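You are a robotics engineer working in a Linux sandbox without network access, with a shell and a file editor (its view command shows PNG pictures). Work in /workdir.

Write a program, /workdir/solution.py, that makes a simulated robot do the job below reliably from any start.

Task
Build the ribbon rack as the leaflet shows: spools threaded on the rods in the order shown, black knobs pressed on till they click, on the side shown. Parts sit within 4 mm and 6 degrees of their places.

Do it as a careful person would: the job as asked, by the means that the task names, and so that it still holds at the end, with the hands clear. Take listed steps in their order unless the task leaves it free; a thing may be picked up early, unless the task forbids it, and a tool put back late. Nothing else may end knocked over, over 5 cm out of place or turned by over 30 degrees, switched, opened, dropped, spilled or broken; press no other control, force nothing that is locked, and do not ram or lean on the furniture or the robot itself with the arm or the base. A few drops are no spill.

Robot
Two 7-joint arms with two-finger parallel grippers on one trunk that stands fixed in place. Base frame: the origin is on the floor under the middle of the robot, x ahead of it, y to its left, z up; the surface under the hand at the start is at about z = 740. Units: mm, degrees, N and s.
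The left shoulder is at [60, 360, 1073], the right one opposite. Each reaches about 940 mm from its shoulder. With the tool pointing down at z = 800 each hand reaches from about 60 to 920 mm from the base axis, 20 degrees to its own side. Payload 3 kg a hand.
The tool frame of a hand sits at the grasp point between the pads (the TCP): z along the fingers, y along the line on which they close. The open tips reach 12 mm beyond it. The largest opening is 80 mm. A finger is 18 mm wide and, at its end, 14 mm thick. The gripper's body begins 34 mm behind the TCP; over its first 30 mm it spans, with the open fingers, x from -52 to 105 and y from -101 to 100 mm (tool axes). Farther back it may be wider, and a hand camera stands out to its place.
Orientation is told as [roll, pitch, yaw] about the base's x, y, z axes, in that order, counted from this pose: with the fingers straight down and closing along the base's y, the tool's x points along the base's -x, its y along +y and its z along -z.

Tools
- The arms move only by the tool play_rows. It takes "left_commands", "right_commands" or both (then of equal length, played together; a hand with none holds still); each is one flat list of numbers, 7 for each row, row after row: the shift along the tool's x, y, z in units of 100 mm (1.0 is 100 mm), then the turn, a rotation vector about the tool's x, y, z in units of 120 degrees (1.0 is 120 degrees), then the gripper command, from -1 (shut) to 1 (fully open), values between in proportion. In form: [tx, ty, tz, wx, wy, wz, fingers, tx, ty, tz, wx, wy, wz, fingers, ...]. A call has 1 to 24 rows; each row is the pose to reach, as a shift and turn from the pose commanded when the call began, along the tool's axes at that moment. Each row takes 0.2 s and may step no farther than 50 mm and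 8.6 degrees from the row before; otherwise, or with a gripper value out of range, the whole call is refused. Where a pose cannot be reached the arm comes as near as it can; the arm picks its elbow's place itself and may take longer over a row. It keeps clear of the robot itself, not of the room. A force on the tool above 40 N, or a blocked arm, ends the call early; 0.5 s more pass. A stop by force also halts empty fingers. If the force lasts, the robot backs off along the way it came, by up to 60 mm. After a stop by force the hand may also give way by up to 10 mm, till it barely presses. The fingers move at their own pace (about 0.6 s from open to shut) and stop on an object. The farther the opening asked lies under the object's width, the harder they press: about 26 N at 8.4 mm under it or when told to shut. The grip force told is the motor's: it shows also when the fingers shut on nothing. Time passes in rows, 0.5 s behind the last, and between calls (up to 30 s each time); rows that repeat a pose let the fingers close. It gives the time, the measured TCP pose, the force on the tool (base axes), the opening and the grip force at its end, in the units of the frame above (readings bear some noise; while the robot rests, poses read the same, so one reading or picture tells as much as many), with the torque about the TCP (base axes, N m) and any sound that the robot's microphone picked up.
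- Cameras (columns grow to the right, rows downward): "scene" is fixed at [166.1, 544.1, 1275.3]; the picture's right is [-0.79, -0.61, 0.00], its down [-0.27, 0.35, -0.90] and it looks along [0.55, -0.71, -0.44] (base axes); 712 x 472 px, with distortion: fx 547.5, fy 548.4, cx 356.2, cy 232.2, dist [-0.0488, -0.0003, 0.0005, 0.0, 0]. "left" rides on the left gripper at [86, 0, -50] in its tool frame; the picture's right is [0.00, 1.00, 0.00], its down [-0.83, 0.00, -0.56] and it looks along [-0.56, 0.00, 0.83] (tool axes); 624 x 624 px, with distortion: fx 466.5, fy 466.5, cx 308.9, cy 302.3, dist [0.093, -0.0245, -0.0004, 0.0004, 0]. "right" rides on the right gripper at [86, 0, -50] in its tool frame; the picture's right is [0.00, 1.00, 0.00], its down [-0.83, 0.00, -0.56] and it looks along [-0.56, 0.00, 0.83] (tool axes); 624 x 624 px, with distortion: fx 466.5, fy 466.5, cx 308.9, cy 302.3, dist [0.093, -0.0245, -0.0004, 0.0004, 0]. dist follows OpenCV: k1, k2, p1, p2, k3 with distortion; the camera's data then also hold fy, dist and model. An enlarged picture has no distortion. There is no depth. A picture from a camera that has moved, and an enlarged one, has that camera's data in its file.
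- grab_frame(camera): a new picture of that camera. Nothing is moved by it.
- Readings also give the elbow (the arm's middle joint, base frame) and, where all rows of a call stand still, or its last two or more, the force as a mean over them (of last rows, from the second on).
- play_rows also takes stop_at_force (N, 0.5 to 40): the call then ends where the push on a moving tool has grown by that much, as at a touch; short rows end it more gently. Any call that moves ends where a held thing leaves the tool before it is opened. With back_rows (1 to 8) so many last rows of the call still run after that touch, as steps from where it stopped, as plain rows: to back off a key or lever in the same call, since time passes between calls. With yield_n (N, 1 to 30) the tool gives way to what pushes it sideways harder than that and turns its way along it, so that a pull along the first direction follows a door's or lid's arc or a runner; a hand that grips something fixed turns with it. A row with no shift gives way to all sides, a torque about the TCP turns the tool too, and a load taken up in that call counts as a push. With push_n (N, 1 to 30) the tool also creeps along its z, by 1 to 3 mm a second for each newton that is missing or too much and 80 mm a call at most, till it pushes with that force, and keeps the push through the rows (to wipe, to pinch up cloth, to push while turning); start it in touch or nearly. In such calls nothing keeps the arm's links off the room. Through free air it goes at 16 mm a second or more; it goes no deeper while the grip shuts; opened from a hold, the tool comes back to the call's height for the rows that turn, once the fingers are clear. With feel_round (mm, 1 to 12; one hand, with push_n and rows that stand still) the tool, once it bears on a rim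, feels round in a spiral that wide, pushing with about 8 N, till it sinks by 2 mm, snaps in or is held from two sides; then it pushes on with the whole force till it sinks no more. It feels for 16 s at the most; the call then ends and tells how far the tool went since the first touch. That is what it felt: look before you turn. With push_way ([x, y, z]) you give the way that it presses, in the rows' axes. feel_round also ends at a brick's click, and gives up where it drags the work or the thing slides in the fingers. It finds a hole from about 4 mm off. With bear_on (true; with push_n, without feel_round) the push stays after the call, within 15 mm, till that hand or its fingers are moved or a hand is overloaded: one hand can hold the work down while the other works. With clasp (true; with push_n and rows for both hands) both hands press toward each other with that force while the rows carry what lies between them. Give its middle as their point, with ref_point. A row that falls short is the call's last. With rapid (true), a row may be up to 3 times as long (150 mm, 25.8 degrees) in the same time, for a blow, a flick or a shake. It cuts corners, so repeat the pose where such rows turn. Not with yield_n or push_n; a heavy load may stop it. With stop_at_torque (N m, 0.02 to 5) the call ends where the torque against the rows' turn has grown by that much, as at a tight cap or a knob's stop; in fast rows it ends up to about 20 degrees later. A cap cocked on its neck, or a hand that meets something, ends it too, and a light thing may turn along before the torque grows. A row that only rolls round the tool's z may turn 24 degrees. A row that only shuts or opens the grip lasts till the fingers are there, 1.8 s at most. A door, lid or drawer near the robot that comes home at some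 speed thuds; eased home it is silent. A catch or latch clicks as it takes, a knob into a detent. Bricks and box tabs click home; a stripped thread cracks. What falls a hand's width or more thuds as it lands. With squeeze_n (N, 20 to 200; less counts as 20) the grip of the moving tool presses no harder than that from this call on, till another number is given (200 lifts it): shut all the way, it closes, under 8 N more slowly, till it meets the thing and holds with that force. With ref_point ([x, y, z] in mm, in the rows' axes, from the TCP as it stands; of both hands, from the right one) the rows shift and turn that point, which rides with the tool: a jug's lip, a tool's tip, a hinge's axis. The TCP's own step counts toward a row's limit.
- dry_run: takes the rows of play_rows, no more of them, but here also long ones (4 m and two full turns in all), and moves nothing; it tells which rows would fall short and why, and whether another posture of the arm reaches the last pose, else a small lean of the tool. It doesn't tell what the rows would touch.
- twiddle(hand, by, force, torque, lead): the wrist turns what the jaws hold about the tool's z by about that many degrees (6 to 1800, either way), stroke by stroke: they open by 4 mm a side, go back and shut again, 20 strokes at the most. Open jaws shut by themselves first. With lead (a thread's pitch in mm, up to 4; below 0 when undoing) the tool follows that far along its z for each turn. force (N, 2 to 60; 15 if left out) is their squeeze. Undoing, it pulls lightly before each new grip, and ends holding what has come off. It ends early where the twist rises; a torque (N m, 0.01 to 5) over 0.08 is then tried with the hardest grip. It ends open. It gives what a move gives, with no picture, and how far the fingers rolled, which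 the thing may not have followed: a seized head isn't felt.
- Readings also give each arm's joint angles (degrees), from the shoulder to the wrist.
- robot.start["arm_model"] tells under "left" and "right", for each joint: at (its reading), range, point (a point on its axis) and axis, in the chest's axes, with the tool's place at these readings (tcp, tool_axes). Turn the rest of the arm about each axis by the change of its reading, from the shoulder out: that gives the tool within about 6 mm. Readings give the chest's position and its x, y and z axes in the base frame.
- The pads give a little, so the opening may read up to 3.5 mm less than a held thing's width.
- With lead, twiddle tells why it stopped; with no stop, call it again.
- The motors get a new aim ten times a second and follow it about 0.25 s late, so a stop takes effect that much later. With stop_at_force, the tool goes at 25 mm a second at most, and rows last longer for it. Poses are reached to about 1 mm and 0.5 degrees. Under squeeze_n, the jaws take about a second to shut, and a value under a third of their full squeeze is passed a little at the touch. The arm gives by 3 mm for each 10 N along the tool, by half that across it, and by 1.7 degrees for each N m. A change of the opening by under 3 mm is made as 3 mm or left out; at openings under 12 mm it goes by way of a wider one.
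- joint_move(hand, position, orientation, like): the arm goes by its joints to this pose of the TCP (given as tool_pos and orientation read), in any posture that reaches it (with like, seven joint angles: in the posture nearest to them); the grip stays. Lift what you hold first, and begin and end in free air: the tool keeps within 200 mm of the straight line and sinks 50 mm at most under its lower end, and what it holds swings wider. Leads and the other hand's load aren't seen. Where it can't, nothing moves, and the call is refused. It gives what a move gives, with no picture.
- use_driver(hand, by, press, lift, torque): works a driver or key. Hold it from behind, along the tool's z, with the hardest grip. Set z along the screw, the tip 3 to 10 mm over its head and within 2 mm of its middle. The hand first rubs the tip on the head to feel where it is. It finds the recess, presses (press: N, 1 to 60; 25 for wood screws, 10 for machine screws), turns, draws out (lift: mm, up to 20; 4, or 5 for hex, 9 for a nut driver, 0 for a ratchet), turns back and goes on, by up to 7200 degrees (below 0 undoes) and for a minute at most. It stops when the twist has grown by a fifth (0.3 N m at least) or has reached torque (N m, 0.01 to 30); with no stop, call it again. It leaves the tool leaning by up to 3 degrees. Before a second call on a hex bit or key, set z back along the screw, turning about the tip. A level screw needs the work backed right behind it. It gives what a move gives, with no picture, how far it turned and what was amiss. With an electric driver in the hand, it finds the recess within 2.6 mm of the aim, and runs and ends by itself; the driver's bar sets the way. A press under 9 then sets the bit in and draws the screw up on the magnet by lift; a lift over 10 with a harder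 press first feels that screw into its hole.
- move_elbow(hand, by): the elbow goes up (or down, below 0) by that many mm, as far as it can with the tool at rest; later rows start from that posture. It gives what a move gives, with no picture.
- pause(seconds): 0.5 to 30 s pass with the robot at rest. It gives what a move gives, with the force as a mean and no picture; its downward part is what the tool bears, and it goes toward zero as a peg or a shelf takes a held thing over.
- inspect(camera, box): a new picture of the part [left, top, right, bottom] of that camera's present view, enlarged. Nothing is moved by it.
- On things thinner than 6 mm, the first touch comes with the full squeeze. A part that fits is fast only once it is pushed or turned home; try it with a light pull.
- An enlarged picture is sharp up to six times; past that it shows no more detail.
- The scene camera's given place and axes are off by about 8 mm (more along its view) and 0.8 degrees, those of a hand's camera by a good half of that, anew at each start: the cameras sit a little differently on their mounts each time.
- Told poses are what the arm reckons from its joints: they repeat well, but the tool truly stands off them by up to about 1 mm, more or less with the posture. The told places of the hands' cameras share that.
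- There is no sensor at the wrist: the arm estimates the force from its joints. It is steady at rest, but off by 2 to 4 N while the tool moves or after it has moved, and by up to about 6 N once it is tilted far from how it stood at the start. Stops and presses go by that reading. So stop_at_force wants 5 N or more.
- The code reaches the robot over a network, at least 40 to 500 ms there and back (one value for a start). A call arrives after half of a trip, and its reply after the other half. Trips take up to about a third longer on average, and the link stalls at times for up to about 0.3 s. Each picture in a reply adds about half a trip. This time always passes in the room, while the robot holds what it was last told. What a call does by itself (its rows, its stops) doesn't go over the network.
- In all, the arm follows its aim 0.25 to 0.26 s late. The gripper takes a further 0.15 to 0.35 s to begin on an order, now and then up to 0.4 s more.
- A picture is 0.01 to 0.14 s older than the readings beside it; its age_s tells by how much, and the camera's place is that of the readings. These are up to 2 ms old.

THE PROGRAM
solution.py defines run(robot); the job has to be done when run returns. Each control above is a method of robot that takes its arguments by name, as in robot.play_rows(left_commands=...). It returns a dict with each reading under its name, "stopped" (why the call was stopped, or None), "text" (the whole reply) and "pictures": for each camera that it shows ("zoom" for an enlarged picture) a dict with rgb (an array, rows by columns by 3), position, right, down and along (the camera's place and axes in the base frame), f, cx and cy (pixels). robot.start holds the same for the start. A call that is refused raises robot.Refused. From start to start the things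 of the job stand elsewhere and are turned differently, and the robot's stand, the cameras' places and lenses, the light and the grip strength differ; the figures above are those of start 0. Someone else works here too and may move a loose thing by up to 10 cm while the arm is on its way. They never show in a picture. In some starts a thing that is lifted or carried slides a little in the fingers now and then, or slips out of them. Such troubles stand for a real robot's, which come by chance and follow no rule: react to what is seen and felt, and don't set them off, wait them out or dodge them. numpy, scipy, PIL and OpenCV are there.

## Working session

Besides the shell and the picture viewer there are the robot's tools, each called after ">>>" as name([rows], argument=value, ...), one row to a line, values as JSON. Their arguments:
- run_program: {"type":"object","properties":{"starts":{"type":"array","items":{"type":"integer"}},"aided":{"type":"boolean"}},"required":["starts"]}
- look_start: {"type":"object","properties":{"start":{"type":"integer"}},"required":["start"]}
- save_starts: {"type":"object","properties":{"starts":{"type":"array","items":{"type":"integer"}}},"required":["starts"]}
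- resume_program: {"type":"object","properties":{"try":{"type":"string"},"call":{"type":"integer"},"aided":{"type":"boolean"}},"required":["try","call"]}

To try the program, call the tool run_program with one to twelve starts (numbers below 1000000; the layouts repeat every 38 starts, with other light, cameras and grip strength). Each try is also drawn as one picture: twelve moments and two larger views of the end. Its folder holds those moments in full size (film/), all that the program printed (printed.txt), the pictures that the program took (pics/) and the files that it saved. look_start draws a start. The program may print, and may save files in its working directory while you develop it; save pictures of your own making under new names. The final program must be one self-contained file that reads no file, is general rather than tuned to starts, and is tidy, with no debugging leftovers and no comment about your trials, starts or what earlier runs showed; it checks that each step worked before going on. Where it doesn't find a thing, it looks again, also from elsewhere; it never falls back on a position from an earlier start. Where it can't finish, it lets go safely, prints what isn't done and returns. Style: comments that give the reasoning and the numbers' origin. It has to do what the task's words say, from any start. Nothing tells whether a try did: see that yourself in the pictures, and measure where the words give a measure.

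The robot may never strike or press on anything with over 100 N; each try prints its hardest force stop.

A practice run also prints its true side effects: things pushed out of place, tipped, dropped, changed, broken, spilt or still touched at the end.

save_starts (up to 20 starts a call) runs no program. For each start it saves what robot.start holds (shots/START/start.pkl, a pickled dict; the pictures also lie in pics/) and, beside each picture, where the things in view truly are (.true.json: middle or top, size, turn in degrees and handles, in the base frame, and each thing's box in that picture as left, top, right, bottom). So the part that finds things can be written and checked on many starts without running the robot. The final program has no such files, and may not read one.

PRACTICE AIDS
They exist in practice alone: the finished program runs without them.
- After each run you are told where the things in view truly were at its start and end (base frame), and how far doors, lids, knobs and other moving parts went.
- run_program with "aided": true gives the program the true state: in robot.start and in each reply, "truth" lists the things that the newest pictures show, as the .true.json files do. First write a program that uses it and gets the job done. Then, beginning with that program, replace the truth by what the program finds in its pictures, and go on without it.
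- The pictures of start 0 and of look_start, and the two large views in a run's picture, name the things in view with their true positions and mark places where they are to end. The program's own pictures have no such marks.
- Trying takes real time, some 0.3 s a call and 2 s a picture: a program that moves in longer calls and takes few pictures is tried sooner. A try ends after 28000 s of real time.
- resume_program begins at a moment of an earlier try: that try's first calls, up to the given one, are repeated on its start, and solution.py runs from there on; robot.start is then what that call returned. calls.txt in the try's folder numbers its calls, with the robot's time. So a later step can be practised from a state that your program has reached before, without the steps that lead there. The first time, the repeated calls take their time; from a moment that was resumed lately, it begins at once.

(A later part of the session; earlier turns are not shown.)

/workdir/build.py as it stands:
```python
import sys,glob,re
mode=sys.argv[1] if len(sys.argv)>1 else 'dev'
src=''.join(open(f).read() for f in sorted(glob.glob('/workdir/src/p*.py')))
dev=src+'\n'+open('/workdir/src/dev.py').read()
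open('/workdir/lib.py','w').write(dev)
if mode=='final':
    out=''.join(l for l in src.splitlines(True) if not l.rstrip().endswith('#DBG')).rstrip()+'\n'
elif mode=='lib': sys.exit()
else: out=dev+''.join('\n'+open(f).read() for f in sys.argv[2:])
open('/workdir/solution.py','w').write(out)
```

```bash
cd /workdir && python build.py dev && wc -l solution.py src/* && ls runs | tail -5 && tail -30 solution.py
```

```text
  2821 solution.py
    85 src/dev.py
   187 src/p1_geometry.py
   174 src/p2_kit.py
   296 src/p3_arm.py
   435 src/p4_vision.py
   188 src/p5_ways.py
   407 src/p6_stock.py
   617 src/p7_handling.py
   431 src/p8_steps.py
  5641 total
045_start19
046_start19
047_start19
048_start16
049_start16
    for a in w.arms: a.robot = link
    log('CHECKPOINT', name, 'call', n, 't', max(a.reading['t'] for a in w.arms), 'clock', round(_time.time() - _T0))
_T0 = _time.time()
def _plain(w):
    import io
    class P(_pk.Pickler):
        def persistent_id(s, o):
            return o.__name__ if isinstance(o, type) and o.__name__ in globals() and o.__module__ == __name__ else None
    b = io.BytesIO(); P(b).dump(w.__dict__); return b.getvalue()
def restore(cls, robot, path, pre=None):
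    import io
    class U(_pk.Unpickler):
        def persistent_load(s, n): return globals()[n]
    w = cls.__new__(cls); w.__dict__.update(U(io.BytesIO(_pk.load(open(path, 'rb')))).load()); w.robot = robot = robot and Link(robot)
    _PRE[0] = pre or getattr(w, 'ncalls', 0)
    for a in w.arms:
        a.robot = robot
        if not hasattr(a, 'aim'): a.aim = a.tool
    return w
_TRUTH = [None]
def truth_of(arm, word):
    return [(t['name'][-9:], t['centre'], t['yaw'], t['tilt']) for t in _TRUTH[0] or [] if any(x in t['name'] for x in word.split())]
def go_on(robot, path, first, last=99, pre=None):
    w = restore(Builder, robot, path, pre)
    w.sides_in_order = lambda: w._order
    steps = w.steps(); del w.sides_in_order
    for k, (name, step, args) in enumerate(steps, 1):
        if first < k <= last:
            w.persist(step, *args); checkpoint(w, k)
    return w
```

>>> run_program(starts=[13,16,19,20,30,35,22,23,24,25,26,27], aided=true)

```text
start 13: the program ran to its end; ended at 478 s after 243 calls; force stops 0; side effects: none; picture: runs/050_start13/film.png
truly, at the start (base frame, mm): ribbon rack base middle [779.0, 27.0, 758.0], turned -94.0 degrees; notched rack side middle [756.0, 145.0, 811.0], turned -91.0 degrees; cross rail middle [762.0, 197.0, 759.0], turned -3.0 degrees; ribbon rod middle [575.0, 120.0, 822.0], turned -91.0 degrees; small red ribbon spool middle [715.0, -251.0, 759.0], turned -91.0 degrees; small orange ribbon spool middle [725.0, 265.0, 759.0], turned -91.0 degrees; small yellow ribbon spool middle [618.0, -236.0, 759.0], turned -91.0 degrees; small green ribbon spool middle [516.0, 199.0, 758.0], turned 131.0 degrees; small teal ribbon spool middle [787.0, -263.0, 759.0], turned -91.0 degrees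; notched rack side middle [750.0, -131.0, 811.0], turned -91.0 degrees; cross rail middle [720.0, -176.0, 759.0], turned -173.0 degrees; ribbon rod middle [571.0, -100.0, 822.0], turned -91.0 degrees; small blue ribbon spool middle [819.0, 263.0, 759.0], turned -91.0 degrees; small purple ribbon spool middle [622.0, -333.0, 759.0], turned -29.0 degrees; small pink ribbon spool middle [692.0, 356.0, 759.0], turned 180.0 degrees; small white ribbon spool middle [792.0, -335.0, 759.0], turned -7.0 degrees
truly, at the end (base frame, mm): ribbon rack base middle [706.0, 7.0, 758.0], turned -91.0 degrees; notched rack side middle [707.0, 69.0, 815.0], turned -91.0 degrees; cross rail middle [783.0, 5.0, 874.0], turned -91.0 degrees; ribbon rod middle [575.0, 120.0, 822.0], turned -92.0 degrees; small red ribbon spool middle [715.0, -251.0, 759.0], turned -91.0 degrees; small orange ribbon spool middle [725.0, 265.0, 759.0], turned -91.0 degrees; small yellow ribbon spool middle [618.0, -236.0, 759.0], turned -91.0 degrees; small green ribbon spool middle [516.0, 199.0, 758.0], turned 131.0 degrees; small teal ribbon spool middle [786.0, -263.0, 759.0], turned -91.0 degrees; notched rack side middle [705.0, -55.0, 815.0], turned -91.0 degrees; cross rail middle [631.0, 9.0, 794.0], turned -91.0 degrees; ribbon rod middle [571.0, -100.0, 822.0], turned -91.0 degrees; small blue ribbon spool middle [575.0, 119.0, 790.0], turned 42.0 degrees; small purple ribbon spool middle [576.0, 120.0, 810.0], turned -165.0 degrees; small pink ribbon spool middle [576.0, 120.0, 830.0], turned 121.0 degrees; small white ribbon spool middle [792.0, -335.0, 759.0], turned -7.0 degrees
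Trouble: the white does not lie as it seemed to.
Trouble: the white does not lie as it seemed to.
Trouble: the white does not lie as it seemed to.
Trouble: the white does not lie as it seemed to.
Trouble: the white does not lie as it seemed to.
Trouble: the white does not lie as it seemed to.
Trouble: the white does not lie as it seemed to.
Trouble: the white does not lie as it seemed to.
Not done: the white spool, the black spool, setting the upper knob on, pressing the upper knob home, the upper rod, the red spool, the orange spool, the yellow spool, the green spool, the teal spool, setting the lower knob on, pressing the lower knob home, the lower rod, checking the right side, checking the left side, checking the rear rail, checking the front rail, checking the upper rod.

start 16: the program ran to its end; ended at 897 s after 472 calls; force stops 0; side effects: none; picture: runs/050_start16/film.png
truly, at the start (base frame, mm): ribbon rack base middle [718.0, -39.0, 758.0], turned -88.0 degrees; notched rack side middle [738.0, 100.0, 811.0], turned -88.0 degrees; cross rail middle [638.0, 137.0, 759.0], turned 7.0 degrees; ribbon rod middle [559.0, 66.0, 822.0], turned -88.0 degrees; small red ribbon spool middle [690.0, -350.0, 759.0], turned -117.0 degrees; small orange ribbon spool middle [520.0, 206.0, 759.0], turned 67.0 degrees; small yellow ribbon spool middle [602.0, -236.0, 759.0], turned 124.0 degrees; small green ribbon spool middle [716.0, 206.0, 759.0], turned 10.0 degrees; small teal ribbon spool middle [812.0, -294.0, 759.0], turned -88.0 degrees; notched rack side middle [747.0, -176.0, 811.0], turned -88.0 degrees; cross rail middle [785.0, -226.0, 759.0], turned 177.0 degrees; ribbon rod middle [566.0, -154.0, 822.0], turned -88.0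 degrees; small blue ribbon spool middle [795.0, 222.0, 759.0], turned -88.0 degrees; small purple ribbon spool middle [603.0, -392.0, 759.0], turned -75.0 degrees; small pink ribbon spool middle [589.0, 292.0, 759.0], turned -180.0 degrees; small white ribbon spool middle [772.0, -392.0, 759.0], turned 94.0 degrees
truly, at the end (base frame, mm): ribbon rack base middle [693.0, -40.0, 758.0], turned -88.0 degrees; notched rack side middle [691.0, 22.0, 815.0], turned -88.0 degrees; cross rail middle [618.0, -43.0, 794.0], turned -88.0 degrees; ribbon rod middle [724.0, -30.0, 848.0], turned -178.0 degrees; small red ribbon spool middle [661.0, 0.0, 801.0], turned -178.0 degrees; small orange ribbon spool middle [661.0, -20.0, 801.0], turned 2.0 degrees; small yellow ribbon spool middle [662.0, -41.0, 801.0], turned 1.0 degrees; small green ribbon spool middle [663.0, -62.0, 801.0], turned -178.0 degrees; small teal ribbon spool middle [663.0, -83.0, 801.0], turned -178.0 degrees; notched rack side middle [696.0, -102.0, 815.0], turned -88.0 degrees; cross rail middle [770.0, -37.0, 874.0], turned -88.0 degrees; ribbon rod middle [662.0, -31.0, 803.0], turned -178.0 degrees; small blue ribbon spool middle [723.0, 2.0, 846.0], turned -178.0 degrees; small purple ribbon spool middle [723.0, -18.0, 846.0], turned 2.0 degrees; small pink ribbon spool middle [724.0, -40.0, 846.0], turned -178.0 degrees; small white ribbon spool middle [725.0, -61.0, 846.0], turned -178.0 degrees

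start 19: the program ran to its end; ended at 1131 s after 497 calls; force stops 0; side effects: none; picture: runs/050_start19/film.png
truly, at the start (base frame, mm): ribbon rack base middle [770.0, 60.0, 758.0], turned -90.0 degrees; notched rack side middle [795.0, 198.0, 811.0], turned -90.0 degrees; cross rail middle [800.0, 250.0, 759.0], turned -2.0 degrees; ribbon rod middle [615.0, 170.0, 822.0], turned -90.0 degrees; small red ribbon spool middle [762.0, -198.0, 759.0], turned -90.0 degrees; small orange ribbon spool middle [586.0, 301.0, 759.0], turned 26.0 degrees; small yellow ribbon spool middle [646.0, -161.0, 759.0], turned 10.0 degrees; small green ribbon spool middle [543.0, 212.0, 756.0], turned 98.0 degrees; small teal ribbon spool middle [856.0, -198.0, 759.0], turned -90.0 degrees; notched rack side middle [795.0, -78.0, 811.0], turned -90.0 degrees; cross rail middle [800.0, -130.0, 759.0], turned 2.0 degrees; ribbon rod middle [615.0, -50.0, 822.0], turned -90.0 degrees; small blue ribbon spool middle [821.0, 312.0, 759.0], turned -61.0 degrees; small purple ribbon spool middle [647.0, -263.0, 759.0], turned 111.0 degrees; small pink ribbon spool middle [720.0, 400.0, 759.0], turned -90.0 degrees; small white ribbon spool middle [861.0, -286.0, 759.0], turned -177.0 degrees
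truly, at the end (base frame, mm): ribbon rack base middle [746.0, 60.0, 758.0], turned -90.0 degrees; notched rack side middle [746.0, 122.0, 815.0], turned -90.0 degrees; cross rail middle [823.0, 60.0, 874.0], turned -90.0 degrees; ribbon rod middle [777.0, 69.0, 848.0], turned 180.0 degrees; small red ribbon spool middle [714.0, 102.0, 801.0], turned 179.0 degrees; small orange ribbon spool middle [714.0, 81.0, 801.0], turned 179.0 degrees; small yellow ribbon spool middle [714.0, 60.0, 801.0], turned -1.0 degrees; small green ribbon spool middle [715.0, 39.0, 801.0], turned 0.0 degrees; small teal ribbon spool middle [714.0, 18.0, 801.0], turned -180.0 degrees; notched rack side middle [747.0, -2.0, 815.0], turned -90.0 degrees; cross rail middle [671.0, 59.0, 794.0], turned 90.0 degrees; ribbon rod middle [715.0, 70.0, 803.0], turned 0.0 degrees; small blue ribbon spool middle [777.0, 101.0, 846.0], turned 0.0 degrees; small purple ribbon spool middle [778.0, 81.0, 846.0], turned 0.0 degrees; small pink ribbon spool middle [777.0, 58.0, 846.0], turned 0.0 degrees; small white ribbon spool middle [777.0, 38.0, 846.0], turned 0.0 degrees
Trouble: the yellow is not where it was.

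start 20: the program ran to its end; ended at 1354 s after 542 calls; force stops 0; side effects: none; picture: runs/050_start20/film.png
truly, at the start (base frame, mm): ribbon rack base middle [770.0, 60.0, 758.0], turned -90.0 degrees; notched rack side middle [795.0, 198.0, 811.0], turned -90.0 degrees; cross rail middle [800.0, 250.0, 759.0], turned -2.0 degrees; ribbon rod middle [615.0, 170.0, 822.0], turned -90.0 degrees; small red ribbon spool middle [762.0, -198.0, 759.0], turned -90.0 degrees; small orange ribbon spool middle [762.0, 318.0, 759.0], turned -90.0 degrees; small yellow ribbon spool middle [661.0, -198.0, 759.0], turned -33.0 degrees; small green ribbon spool middle [545.0, 197.0, 756.0], turned 26.0 degrees; small teal ribbon spool middle [864.0, -228.0, 759.0], turned 106.0 degrees; notched rack side middle [795.0, -78.0, 811.0], turned -90.0 degrees; cross rail middle [795.0, -142.0, 759.0], turned 5.0 degrees; ribbon rod middle [615.0, -50.0, 822.0], turned -90.0 degrees; small blue ribbon spool middle [856.0, 318.0, 759.0], turned -90.0 degrees; small purple ribbon spool middle [760.0, -290.0, 759.0], turned 92.0 degrees; small pink ribbon spool middle [611.0, 394.0, 759.0], turned 1.0 degrees; small white ribbon spool middle [637.0, -115.0, 759.0], turned 94.0 degrees
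truly, at the end (base frame, mm): ribbon rack base middle [747.0, 61.0, 758.0], turned -90.0 degrees; notched rack side middle [747.0, 123.0, 815.0], turned -90.0 degrees; cross rail middle [823.0, 61.0, 874.0], turned -90.0 degrees; ribbon rod middle [776.0, 70.0, 848.0], turned 9.0 degrees; small red ribbon spool middle [715.0, 102.0, 801.0], turned 180.0 degrees; small orange ribbon spool middle [715.0, 82.0, 801.0], turned 180.0 degrees; small yellow ribbon spool middle [715.0, 60.0, 801.0], turned 180.0 degrees; small green ribbon spool middle [715.0, 39.0, 801.0], turned -1.0 degrees; small teal ribbon spool middle [715.0, 18.0, 801.0], turned -2.0 degrees; notched rack side middle [747.0, -2.0, 815.0], turned -90.0 degrees; cross rail middle [671.0, 60.0, 794.0], turned 90.0 degrees; ribbon rod middle [715.0, 70.0, 803.0], turned 180.0 degrees; small blue ribbon spool middle [776.0, 102.0, 846.0], turned 0.0 degrees; small purple ribbon spool middle [776.0, 81.0, 846.0], turned 0.0 degrees; small pink ribbon spool middle [776.0, 60.0, 846.0], turned -180.0 degrees; small white ribbon spool middle [777.0, 39.0, 846.0], turned 1.0 degrees
Trouble: the blue is not where it was.
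Trouble: the blue does not lie as it seemed to.
Trouble: the blue does not lie as it seemed to.

start 30: the program ran to its end; ended at 967 s after 489 calls; force stops 0; side effects: none; picture: runs/050_start30/film.png
truly, at the start (base frame, mm): ribbon rack base middle [750.0, 34.0, 758.0], turned -84.0 degrees; notched rack side middle [745.0, 148.0, 811.0], turned -90.0 degrees; cross rail middle [680.0, 259.0, 759.0], turned -11.0 degrees; ribbon rod middle [565.0, 120.0, 822.0], turned -90.0 degrees; small red ribbon spool middle [784.0, -331.0, 759.0], turned -77.0 degrees; small orange ribbon spool middle [532.0, 64.0, 759.0], turned -174.0 degrees; small yellow ribbon spool middle [586.0, -338.0, 759.0], turned 28.0 degrees; small green ribbon spool middle [514.0, 209.0, 759.0], turned 31.0 degrees; small teal ribbon spool middle [806.0, -248.0, 759.0], turned -90.0 degrees; notched rack side middle [745.0, -128.0, 811.0], turned -90.0 degrees; cross rail middle [750.0, -180.0, 759.0], turned 2.0 degrees; ribbon rod middle [565.0, -100.0, 822.0], turned -90.0 degrees; small blue ribbon spool middle [806.0, 268.0, 759.0], turned -90.0 degrees; small purple ribbon spool middle [690.0, -342.0, 759.0], turned 11.0 degrees; small pink ribbon spool middle [604.0, 341.0, 759.0], turned 71.0 degrees; small white ribbon spool middle [609.0, -221.0, 759.0], turned 47.0 degrees
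truly, at the end (base frame, mm): ribbon rack base middle [695.0, 11.0, 758.0], turned -89.0 degrees; notched rack side middle [695.0, 73.0, 815.0], turned -89.0 degrees; cross rail middle [772.0, 13.0, 874.0], turned -89.0 degrees; ribbon rod middle [726.0, 21.0, 848.0], turned 1.0 degrees; small red ribbon spool middle [662.0, 52.0, 801.0], turned -179.0 degrees; small orange ribbon spool middle [662.0, 32.0, 801.0], turned 1.0 degrees; small yellow ribbon spool middle [663.0, 11.0, 801.0], turned 1.0 degrees; small green ribbon spool middle [663.0, -10.0, 801.0], turned -179.0 degrees; small teal ribbon spool middle [663.0, -32.0, 801.0], turned -179.0 degrees; notched rack side middle [697.0, -51.0, 815.0], turned -89.0 degrees; cross rail middle [620.0, 10.0, 794.0], turned 91.0 degrees; ribbon rod middle [663.0, 21.0, 803.0], turned -179.0 degrees; small blue ribbon spool middle [725.0, 52.0, 846.0], turned 0.0 degrees; small purple ribbon spool middle [726.0, 32.0, 846.0], turned 1.0 degrees; small pink ribbon spool middle [726.0, 11.0, 846.0], turned 1.0 degrees; small white ribbon spool middle [726.0, -9.0, 846.0], turned 1.0 degrees
Trouble: the loaded rod is not seen to have gone home.

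start 35: the program ran to its end; ended at 1135 s after 503 calls; force stops 0; side effects: none; picture: runs/050_start35/film.png
truly, at the start (base frame, mm): ribbon rack base middle [784.0, -4.0, 758.0], turned 82.0 degrees; notched rack side middle [795.0, 148.0, 811.0], turned -90.0 degrees; cross rail middle [800.0, 200.0, 759.0], turned -2.0 degrees; ribbon rod middle [615.0, 120.0, 822.0], turned -90.0 degrees; small red ribbon spool middle [762.0, -248.0, 759.0], turned -90.0 degrees; small orange ribbon spool middle [737.0, 280.0, 759.0], turned -89.0 degrees; small yellow ribbon spool middle [674.0, -245.0, 759.0], turned 62.0 degrees; small green ribbon spool middle [547.0, 224.0, 756.0], turned 69.0 degrees; small teal ribbon spool middle [856.0, -248.0, 759.0], turned -90.0 degrees; notched rack side middle [795.0, -128.0, 811.0], turned -90.0 degrees; cross rail middle [800.0, -180.0, 759.0], turned 2.0 degrees; ribbon rod middle [615.0, -100.0, 822.0], turned -90.0 degrees; small blue ribbon spool middle [856.0, 268.0, 759.0], turned -90.0 degrees; small purple ribbon spool middle [685.0, -341.0, 759.0], turned -1.0 degrees; small pink ribbon spool middle [720.0, 350.0, 759.0], turned -90.0 degrees; small white ribbon spool middle [845.0, -335.0, 759.0], turned -107.0 degrees
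truly, at the end (base frame, mm): ribbon rack base middle [747.0, 8.0, 758.0], turned 90.0 degrees; notched rack side middle [747.0, 71.0, 815.0], turned -90.0 degrees; cross rail middle [823.0, 8.0, 874.0], turned -90.0 degrees; ribbon rod middle [776.0, 18.0, 848.0], turned 0.0 degrees; small red ribbon spool middle [714.0, 51.0, 801.0], turned -180.0 degrees; small orange ribbon spool middle [714.0, 31.0, 801.0], turned -180.0 degrees; small yellow ribbon spool middle [714.0, 10.0, 801.0], turned 18.0 degrees; small green ribbon spool middle [714.0, -11.0, 801.0], turned 0.0 degrees; small teal ribbon spool middle [714.0, -32.0, 801.0], turned 179.0 degrees; notched rack side middle [747.0, -54.0, 815.0], turned -90.0 degrees; cross rail middle [671.0, 9.0, 794.0], turned 90.0 degrees; ribbon rod middle [714.0, 19.0, 803.0], turned 180.0 degrees; small blue ribbon spool middle [776.0, 50.0, 846.0], turned 180.0 degrees; small purple ribbon spool middle [777.0, 29.0, 846.0], turned 0.0 degrees; small pink ribbon spool middle [777.0, 8.0, 846.0], turned 0.0 degrees; small white ribbon spool middle [776.0, -13.0, 846.0], turned 0.0 degrees
Trouble: the blue has slipped out of the left hand.

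start 22: the program ran to its end; ended at 1241 s after 525 calls; force stops 0; side effects: none; picture: runs/050_start22/film.png
truly, at the start (base frame, mm): ribbon rack base middle [729.0, 15.0, 758.0], turned -91.0 degrees; notched rack side middle [757.0, 152.0, 811.0], turned -91.0 degrees; cross rail middle [763.0, 204.0, 759.0], turned -3.0 degrees; ribbon rod middle [576.0, 128.0, 822.0], turned -91.0 degrees; small red ribbon spool middle [715.0, -243.0, 759.0], turned -91.0 degrees; small orange ribbon spool middle [726.0, 273.0, 759.0], turned -91.0 degrees; small yellow ribbon spool middle [594.0, -186.0, 759.0], turned -96.0 degrees; small green ribbon spool middle [558.0, 263.0, 759.0], turned 120.0 degrees; small teal ribbon spool middle [809.0, -245.0, 759.0], turned -91.0 degrees; notched rack side middle [751.0, -124.0, 811.0], turned -91.0 degrees; cross rail middle [755.0, -176.0, 759.0], turned 1.0 degrees; ribbon rod middle [571.0, -92.0, 822.0], turned -91.0 degrees; small blue ribbon spool middle [820.0, 271.0, 759.0], turned -91.0 degrees; small purple ribbon spool middle [623.0, -316.0, 759.0], turned -24.0 degrees; small pink ribbon spool middle [686.0, 356.0, 759.0], turned -91.0 degrees; small white ribbon spool middle [797.0, -335.0, 759.0], turned 3.0 degrees
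truly, at the end (base frame, mm): ribbon rack base middle [706.0, 16.0, 758.0], turned -91.0 degrees; notched rack side middle [707.0, 78.0, 815.0], turned -91.0 degrees; cross rail middle [782.0, 14.0, 874.0], turned -91.0 degrees; ribbon rod middle [736.0, 25.0, 848.0], turned -1.0 degrees; small red ribbon spool middle [675.0, 56.0, 801.0], turned -1.0 degrees; small orange ribbon spool middle [674.0, 35.0, 801.0], turned -180.0 degrees; small yellow ribbon spool middle [674.0, 14.0, 801.0], turned -1.0 degrees; small green ribbon spool middle [673.0, -6.0, 801.0], turned 179.0 degrees; small teal ribbon spool middle [673.0, -27.0, 801.0], turned -2.0 degrees; notched rack side middle [705.0, -47.0, 815.0], turned -91.0 degrees; cross rail middle [630.0, 17.0, 794.0], turned 89.0 degrees; ribbon rod middle [674.0, 25.0, 803.0], turned -1.0 degrees; small blue ribbon spool middle [736.0, 56.0, 846.0], turned -1.0 degrees; small purple ribbon spool middle [736.0, 35.0, 846.0], turned 179.0 degrees; small pink ribbon spool middle [735.0, 14.0, 846.0], turned 179.0 degrees; small white ribbon spool middle [735.0, -7.0, 846.0], turned -1.0 degrees
Trouble: the blue is not where it was.
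Trouble: no free way for the left arm.

start 23: the program ran to its end; ended at 1112 s after 499 calls; force stops 0; side effects: none; picture: runs/050_start23/film.png
truly, at the start (base frame, mm): ribbon rack base middle [770.0, -40.0, 758.0], turned -90.0 degrees; notched rack side middle [795.0, 98.0, 811.0], turned -90.0 degrees; cross rail middle [604.0, 176.0, 759.0], turned 62.0 degrees; ribbon rod middle [615.0, 70.0, 822.0], turned -90.0 degrees; small red ribbon spool middle [773.0, -288.0, 759.0], turned -114.0 degrees; small orange ribbon spool middle [762.0, 218.0, 759.0], turned -90.0 degrees; small yellow ribbon spool middle [665.0, -285.0, 759.0], turned -90.0 degrees; small green ribbon spool middle [546.0, 20.0, 756.0], turned -171.0 degrees; small teal ribbon spool middle [856.0, -298.0, 759.0], turned -90.0 degrees; notched rack side middle [795.0, -178.0, 811.0], turned -90.0 degrees; cross rail middle [800.0, -230.0, 759.0], turned 2.0 degrees; ribbon rod middle [615.0, -150.0, 822.0], turned -90.0 degrees; small blue ribbon spool middle [856.0, 218.0, 759.0], turned -90.0 degrees; small purple ribbon spool middle [720.0, -380.0, 759.0], turned -90.0 degrees; small pink ribbon spool middle [720.0, 300.0, 759.0], turned -90.0 degrees; small white ribbon spool middle [852.0, -390.0, 759.0], turned -6.0 degrees
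truly, at the end (base frame, mm): ribbon rack base middle [747.0, -39.0, 758.0], turned -90.0 degrees; notched rack side middle [747.0, 23.0, 815.0], turned -90.0 degrees; cross rail middle [671.0, -39.0, 794.0], turned -90.0 degrees; ribbon rod middle [777.0, -31.0, 848.0], turned 180.0 degrees; small red ribbon spool middle [716.0, 2.0, 801.0], turned 0.0 degrees; small orange ribbon spool middle [716.0, -18.0, 801.0], turned -6.0 degrees; small yellow ribbon spool middle [716.0, -38.0, 801.0], turned 0.0 degrees; small green ribbon spool middle [716.0, -59.0, 801.0], turned 180.0 degrees; small teal ribbon spool middle [716.0, -79.0, 801.0], turned -180.0 degrees; notched rack side middle [747.0, -102.0, 815.0], turned -90.0 degrees; cross rail middle [823.0, -40.0, 874.0], turned 90.0 degrees; ribbon rod middle [716.0, -29.0, 803.0], turned 180.0 degrees; small blue ribbon spool middle [777.0, 1.0, 846.0], turned 0.0 degrees; small purple ribbon spool middle [777.0, -19.0, 846.0], turned 0.0 degrees; small pink ribbon spool middle [776.0, -41.0, 846.0], turned 0.0 degrees; small white ribbon spool middle [777.0, -62.0, 846.0], turned 0.0 degrees
Trouble: the black is not where it was.
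Trouble: the red has slipped out of the right hand.

start 24: the program ran to its end; ended at 1056 s after 514 calls; force stops 0; side effects: none; picture: runs/050_start24/film.png
truly, at the start (base frame, mm): ribbon rack base middle [770.0, 10.0, 758.0], turned -90.0 degrees; notched rack side middle [795.0, 148.0, 811.0], turned -90.0 degrees; cross rail middle [800.0, 200.0, 759.0], turned -2.0 degrees; ribbon rod middle [615.0, 120.0, 822.0], turned -90.0 degrees; small red ribbon spool middle [762.0, -248.0, 759.0], turned -90.0 degrees; small orange ribbon spool middle [577.0, 212.0, 759.0], turned -113.0 degrees; small yellow ribbon spool middle [634.0, -233.0, 759.0], turned 110.0 degrees; small green ribbon spool middle [710.0, 261.0, 759.0], turned 127.0 degrees; small teal ribbon spool middle [844.0, -256.0, 759.0], turned 88.0 degrees; notched rack side middle [795.0, -128.0, 811.0], turned -90.0 degrees; cross rail middle [800.0, -180.0, 759.0], turned 2.0 degrees; ribbon rod middle [615.0, -100.0, 822.0], turned -90.0 degrees; small blue ribbon spool middle [856.0, 268.0, 759.0], turned -90.0 degrees; small purple ribbon spool middle [657.0, -333.0, 759.0], turned 47.0 degrees; small pink ribbon spool middle [659.0, 351.0, 759.0], turned 105.0 degrees; small white ribbon spool middle [815.0, -330.0, 759.0], turned -90.0 degrees
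truly, at the end (base frame, mm): ribbon rack base middle [749.0, 11.0, 758.0], turned -90.0 degrees; notched rack side middle [749.0, 73.0, 815.0], turned -90.0 degrees; cross rail middle [825.0, 11.0, 874.0], turned -90.0 degrees; ribbon rod middle [779.0, 22.0, 848.0], turned 0.0 degrees; small red ribbon spool middle [718.0, 53.0, 801.0], turned 180.0 degrees; small orange ribbon spool middle [718.0, 33.0, 801.0], turned 179.0 degrees; small yellow ribbon spool middle [718.0, 12.0, 801.0], turned -1.0 degrees; small green ribbon spool middle [717.0, -9.0, 801.0], turned -1.0 degrees; small teal ribbon spool middle [717.0, -30.0, 801.0], turned 0.0 degrees; notched rack side middle [749.0, -51.0, 815.0], turned -90.0 degrees; cross rail middle [673.0, 11.0, 794.0], turned 90.0 degrees; ribbon rod middle [718.0, 21.0, 803.0], turned 0.0 degrees; small blue ribbon spool middle [779.0, 53.0, 846.0], turned 180.0 degrees; small purple ribbon spool middle [779.0, 32.0, 846.0], turned 0.0 degrees; small pink ribbon spool middle [779.0, 11.0, 846.0], turned 0.0 degrees; small white ribbon spool middle [779.0, -10.0, 846.0], turned -179.0 degrees

start 25: the program ran to its end; ended at 3714 s after 914 calls; force stops 0; side effects: ribbon rod on the floor; ribbon orange spool on the floor; ribbon knob on the floor; ribbon blue spool on the floor; ribbon pink spool on the floor; picture: runs/050_start25/film.png
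truly, at the start (base frame, mm): ribbon rack base middle [770.0, -40.0, 758.0], turned -90.0 degrees; notched rack side middle [795.0, 98.0, 811.0], turned -90.0 degrees; cross rail middle [800.0, 150.0, 759.0], turned -2.0 degrees; ribbon rod middle [615.0, 70.0, 822.0], turned -90.0 degrees; small red ribbon spool middle [762.0, -298.0, 759.0], turned -90.0 degrees; small orange ribbon spool middle [624.0, 170.0, 759.0], turned -158.0 degrees; small yellow ribbon spool middle [643.0, -359.0, 759.0], turned -112.0 degrees; small green ribbon spool middle [549.0, 67.0, 757.0], turned 29.0 degrees; small teal ribbon spool middle [875.0, -286.0, 759.0], turned 96.0 degrees; notched rack side middle [795.0, -178.0, 811.0], turned -90.0 degrees; cross rail middle [800.0, -230.0, 759.0], turned 2.0 degrees; ribbon rod middle [615.0, -150.0, 822.0], turned -90.0 degrees; small blue ribbon spool middle [856.0, 218.0, 759.0], turned -90.0 degrees; small purple ribbon spool middle [720.0, -380.0, 759.0], turned -90.0 degrees; small pink ribbon spool middle [634.0, 256.0, 759.0], turned 173.0 degrees; small white ribbon spool middle [857.0, -372.0, 759.0], turned 144.0 degrees
truly, at the end (base frame, mm): ribbon rack base middle [747.0, -40.0, 758.0], turned -90.0 degrees; notched rack side middle [748.0, 22.0, 815.0], turned -90.0 degrees; cross rail middle [671.0, -41.0, 794.0], turned -90.0 degrees; ribbon rod middle [-283.0, -2567.0, 9.0], turned -35.0 degrees; small red ribbon spool middle [762.0, -298.0, 759.0], turned -90.0 degrees; small orange ribbon spool middle [519.0, 1024.0, 28.0], turned 83.0 degrees; small yellow ribbon spool middle [643.0, -359.0, 759.0], turned -112.0 degrees; small green ribbon spool middle [549.0, 67.0, 757.0], turned 29.0 degrees; small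 teal ribbon spool middle [877.0, -289.0, 759.0], turned 101.0 degrees; notched rack side middle [747.0, -102.0, 815.0], turned -90.0 degrees; cross rail middle [823.0, -40.0, 874.0], turned 90.0 degrees; ribbon rod middle [615.0, -150.0, 822.0], turned -90.0 degrees; small blue ribbon spool middle [-2217.0, -725.0, 27.0], turned -19.0 degrees; small purple ribbon spool middle [846.0, -448.0, 753.0], turned -126.0 degrees; small pink ribbon spool middle [-984.0, -3430.0, 10.0], turned 28.0 degrees; small white ribbon spool middle [633.0, 56.0, 779.0], turned -162.0 degrees
Trouble: the loaded rod has slipped out of the left hand.
Trouble: the loaded rod is nowhere to be seen.
Trouble: the loaded rod is nowhere to be seen.
Trouble: the loaded rod is nowhere to be seen.
Trouble: the loaded rod is nowhere to be seen.
Trouble: the loaded rod is nowhere to be seen.
Trouble: the loaded rod is nowhere to be seen.
Trouble: the loaded rod is nowhere to be seen.
Not done: the upper rod, the red spool, the orange spool, the yellow spool, the green spool, the teal spool, setting the lower knob on, pressing the lower knob home, the lower rod, checking the right side, checking the left side, checking the rear rail, checking the front rail, checking the upper rod.

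start 26: the program ran to its end; ended at 1073 s after 506 calls; force stops 0; side effects: none; picture: runs/050_start26/film.png
truly, at the start (base frame, mm): ribbon rack base middle [814.0, -50.0, 758.0], turned -1.0 degrees; notched rack side middle [795.0, 98.0, 811.0], turned -90.0 degrees; cross rail middle [800.0, 150.0, 759.0], turned -2.0 degrees; ribbon rod middle [615.0, 70.0, 822.0], turned -90.0 degrees; small red ribbon spool middle [762.0, -298.0, 759.0], turned -90.0 degrees; small orange ribbon spool middle [762.0, 218.0, 759.0], turned -90.0 degrees; small yellow ribbon spool middle [652.0, -242.0, 759.0], turned -79.0 degrees; small green ribbon spool middle [630.0, 227.0, 759.0], turned -154.0 degrees; small teal ribbon spool middle [856.0, -298.0, 759.0], turned -90.0 degrees; notched rack side middle [795.0, -178.0, 811.0], turned -90.0 degrees; cross rail middle [800.0, -230.0, 759.0], turned 2.0 degrees; ribbon rod middle [615.0, -150.0, 822.0], turned -90.0 degrees; small blue ribbon spool middle [856.0, 218.0, 759.0], turned -90.0 degrees; small purple ribbon spool middle [720.0, -380.0, 759.0], turned -90.0 degrees; small pink ribbon spool middle [687.0, 307.0, 759.0], turned 85.0 degrees; small white ribbon spool middle [815.0, -380.0, 759.0], turned -90.0 degrees
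truly, at the end (base frame, mm): ribbon rack base middle [733.0, -40.0, 758.0], turned 0.0 degrees; notched rack side middle [671.0, -40.0, 815.0], turned 180.0 degrees; cross rail middle [733.0, -117.0, 874.0], turned 0.0 degrees; ribbon rod middle [742.0, -71.0, 848.0], turned -90.0 degrees; small red ribbon spool middle [775.0, -10.0, 801.0], turned -90.0 degrees; small orange ribbon spool middle [755.0, -10.0, 801.0], turned -90.0 degrees; small yellow ribbon spool middle [735.0, -9.0, 801.0], turned -90.0 degrees; small green ribbon spool middle [715.0, -9.0, 801.0], turned -90.0 degrees; small teal ribbon spool middle [694.0, -9.0, 801.0], turned 90.0 degrees; notched rack side middle [795.0, -41.0, 815.0], turned 180.0 degrees; cross rail middle [733.0, 35.0, 794.0], turned 0.0 degrees; ribbon rod middle [744.0, -9.0, 803.0], turned 90.0 degrees; small blue ribbon spool middle [774.0, -71.0, 846.0], turned 90.0 degrees; small purple ribbon spool middle [753.0, -71.0, 846.0], turned -90.0 degrees; small pink ribbon spool middle [731.0, -71.0, 846.0], turned -91.0 degrees; small white ribbon spool middle [711.0, -71.0, 846.0], turned 89.0 degrees
Trouble: the white is not where it was.

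start 27: the program ran to its end; ended at 1137 s after 496 calls; force stops 0; side effects: none; picture: runs/050_start27/film.png
truly, at the start (base frame, mm): ribbon rack base middle [768.0, 55.0, 758.0], turned -91.0 degrees; notched rack side middle [795.0, 192.0, 811.0], turned -91.0 degrees; cross rail middle [835.0, 239.0, 759.0], turned 178.0 degrees; ribbon rod middle [615.0, 167.0, 822.0], turned -91.0 degrees; small red ribbon spool middle [748.0, -192.0, 759.0], turned -85.0 degrees; small orange ribbon spool middle [805.0, 315.0, 759.0], turned -163.0 degrees; small yellow ribbon spool middle [628.0, -142.0, 759.0], turned -166.0 degrees; small green ribbon spool middle [598.0, 348.0, 759.0], turned 96.0 degrees; small teal ribbon spool middle [850.0, -205.0, 759.0], turned -91.0 degrees; notched rack side middle [791.0, -84.0, 811.0], turned -91.0 degrees; cross rail middle [795.0, -136.0, 759.0], turned 1.0 degrees; ribbon rod middle [612.0, -53.0, 822.0], turned -91.0 degrees; small blue ribbon spool middle [586.0, 234.0, 759.0], turned 40.0 degrees; small purple ribbon spool middle [633.0, -282.0, 759.0], turned 145.0 degrees; small pink ribbon spool middle [682.0, 393.0, 759.0], turned 119.0 degrees; small white ribbon spool middle [808.0, -286.0, 759.0], turned -91.0 degrees
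truly, at the end (base frame, mm): ribbon rack base middle [744.0, 55.0, 758.0], turned -91.0 degrees; notched rack side middle [745.0, 117.0, 815.0], turned -91.0 degrees; cross rail middle [820.0, 54.0, 874.0], turned 89.0 degrees; ribbon rod middle [775.0, 63.0, 848.0], turned 179.0 degrees; small red ribbon spool middle [713.0, 97.0, 801.0], turned 179.0 degrees; small orange ribbon spool middle [712.0, 76.0, 801.0], turned 179.0 degrees; small yellow ribbon spool middle [712.0, 56.0, 801.0], turned 179.0 degrees; small green ribbon spool middle [712.0, 35.0, 801.0], turned 179.0 degrees; small teal ribbon spool middle [711.0, 14.0, 801.0], turned -179.0 degrees; notched rack side middle [743.0, -8.0, 815.0], turned -91.0 degrees; cross rail middle [668.0, 55.0, 794.0], turned 89.0 degrees; ribbon rod middle [712.0, 65.0, 803.0], turned 1.0 degrees; small blue ribbon spool middle [775.0, 95.0, 846.0], turned 179.0 degrees; small purple ribbon spool middle [775.0, 75.0, 846.0], turned -1.0 degrees; small pink ribbon spool middle [775.0, 53.0, 846.0], turned -1.0 degrees; small white ribbon spool middle [775.0, 32.0, 846.0], turned 179.0 degrees
```

```bash
cd /workdir && ls runs | tail -14 && grep -n "white" runs/050_start13/log.txt | cut -c1-220 | tail -50
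```

```text
048_start16
049_start16
050_start13
050_start16
050_start19
050_start20
050_start22
050_start23
050_start24
050_start25
050_start26
050_start27
050_start30
050_start35
242:   found white [  45.3 -341.2   10. ] x [ 1. -0.  0.] z [-0.  0.  1.]
274:   confirm white support 0.91 share 1.0 True moved [-0.3  0.2  0.   0.   0.   0. ] at [ 790.7 -335.7  759. ]
298:   confirm white support 0.95 share 1.0 True moved [ 0.1 -0.   0.  -0.   0.  -0. ] at [ 790.8 -335.7  759. ]
315:   confirm white support 0.93 share 0.8 True moved [ 0.2 -0.2  0.  -0.   0.  -0. ] at [ 791.  -335.9  759. ]
630:pick white right cost 3.6 [   0.    0.    7. -115.  115.   22.] 74 tool z [ 0.32 -0.19 -0.93] t 364.9
638:   confirm white support 0.94 share 1.0 True moved [-1.2 -2.3 -0.1  0.  -0.  -4.6] at [ 789.6 -333.7  759. ]
639:TROUBLE the white does not lie as it seemed to
641:pick white right cost 4.4 [   0.    0.    7. -115.  115.   22.] 65 tool z [ 0.32 -0.19 -0.93] t 406.6
646:   confirm white support 0.91 share 1.0 True moved [ 0.1  0.2 -0.  -0.   0.  -4.4] at [ 789.8 -333.9  759. ]
647:TROUBLE the white does not lie as it seemed to
649:pick white right cost 4.3 [   0.    0.    7. -115.  115.   22.] 65 tool z [ 0.32 -0.19 -0.93] t 416.8
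652:   confirm white support 0.93 share 1.0 True moved [ 0.   0.1  0.   0.  -0.   4. ] at [ 789.9 -334.   759. ]
656:   confirm white support 0.76 share 1.0 True moved [ 0.1 -1.4 -0.  -0.  -0.   6.6] at [ 788.6 -333.4  758.9]
657:TROUBLE the white does not lie as it seemed to
659:pick white right cost 4.6 [   0.    0.    7. -115.  115.   22.] 65 tool z [ 0.32 -0.19 -0.93] t 427.8
663:   confirm white support 0.93 share 1.0 True moved [-0.   0.9  0.   0.   0.  -5.6] at [ 789.4 -333.8  758.9]
664:TROUBLE the white does not lie as it seemed to
666:pick white right cost 4.4 [   0.    0.    7. -115.  115.   22.] 65 tool z [ 0.32 -0.19 -0.93] t 437.6
670:   confirm white support 0.92 share 1.0 True moved [-0.   0.2  0.   0.   0.  -4. ] at [ 789.6 -333.9  759. ]
671:TROUBLE the white does not lie as it seemed to
673:pick white right cost 4.3 [   0.    0.    7. -115.  115.   22.] 65 tool z [ 0.32 -0.19 -0.93] t 447.3
677:   confirm white support 0.92 share 1.0 True moved [-0.   0.1 -0.  -0.  -0.  -4.4] at [ 789.7 -333.9  759. ]
678:TROUBLE the white does not lie as it seemed to
680:pick white right cost 4.3 [   0.    0.    7. -115.  115.   22.] 65 tool z [ 0.32 -0.19 -0.93] t 455.9
684:   confirm white support 0.93 share 1.0 True moved [ 0.   0.1  0.   0.   0.  -4.3] at [ 789.8 -334.   759. ]
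685:TROUBLE the white does not lie as it seemed to
687:pick white right cost 3.7 [   0.    0.    7. -115.  115.   22.] 74 tool z [ 0.32 -0.19 -0.93] t 464.4
692:   confirm white support 0.93 share 1.0 True moved [-0.   0.   0.   0.  -0.  -4.3] at [ 789.8 -334.   759. ]
693:TROUBLE the white does not lie as it seemed to
```

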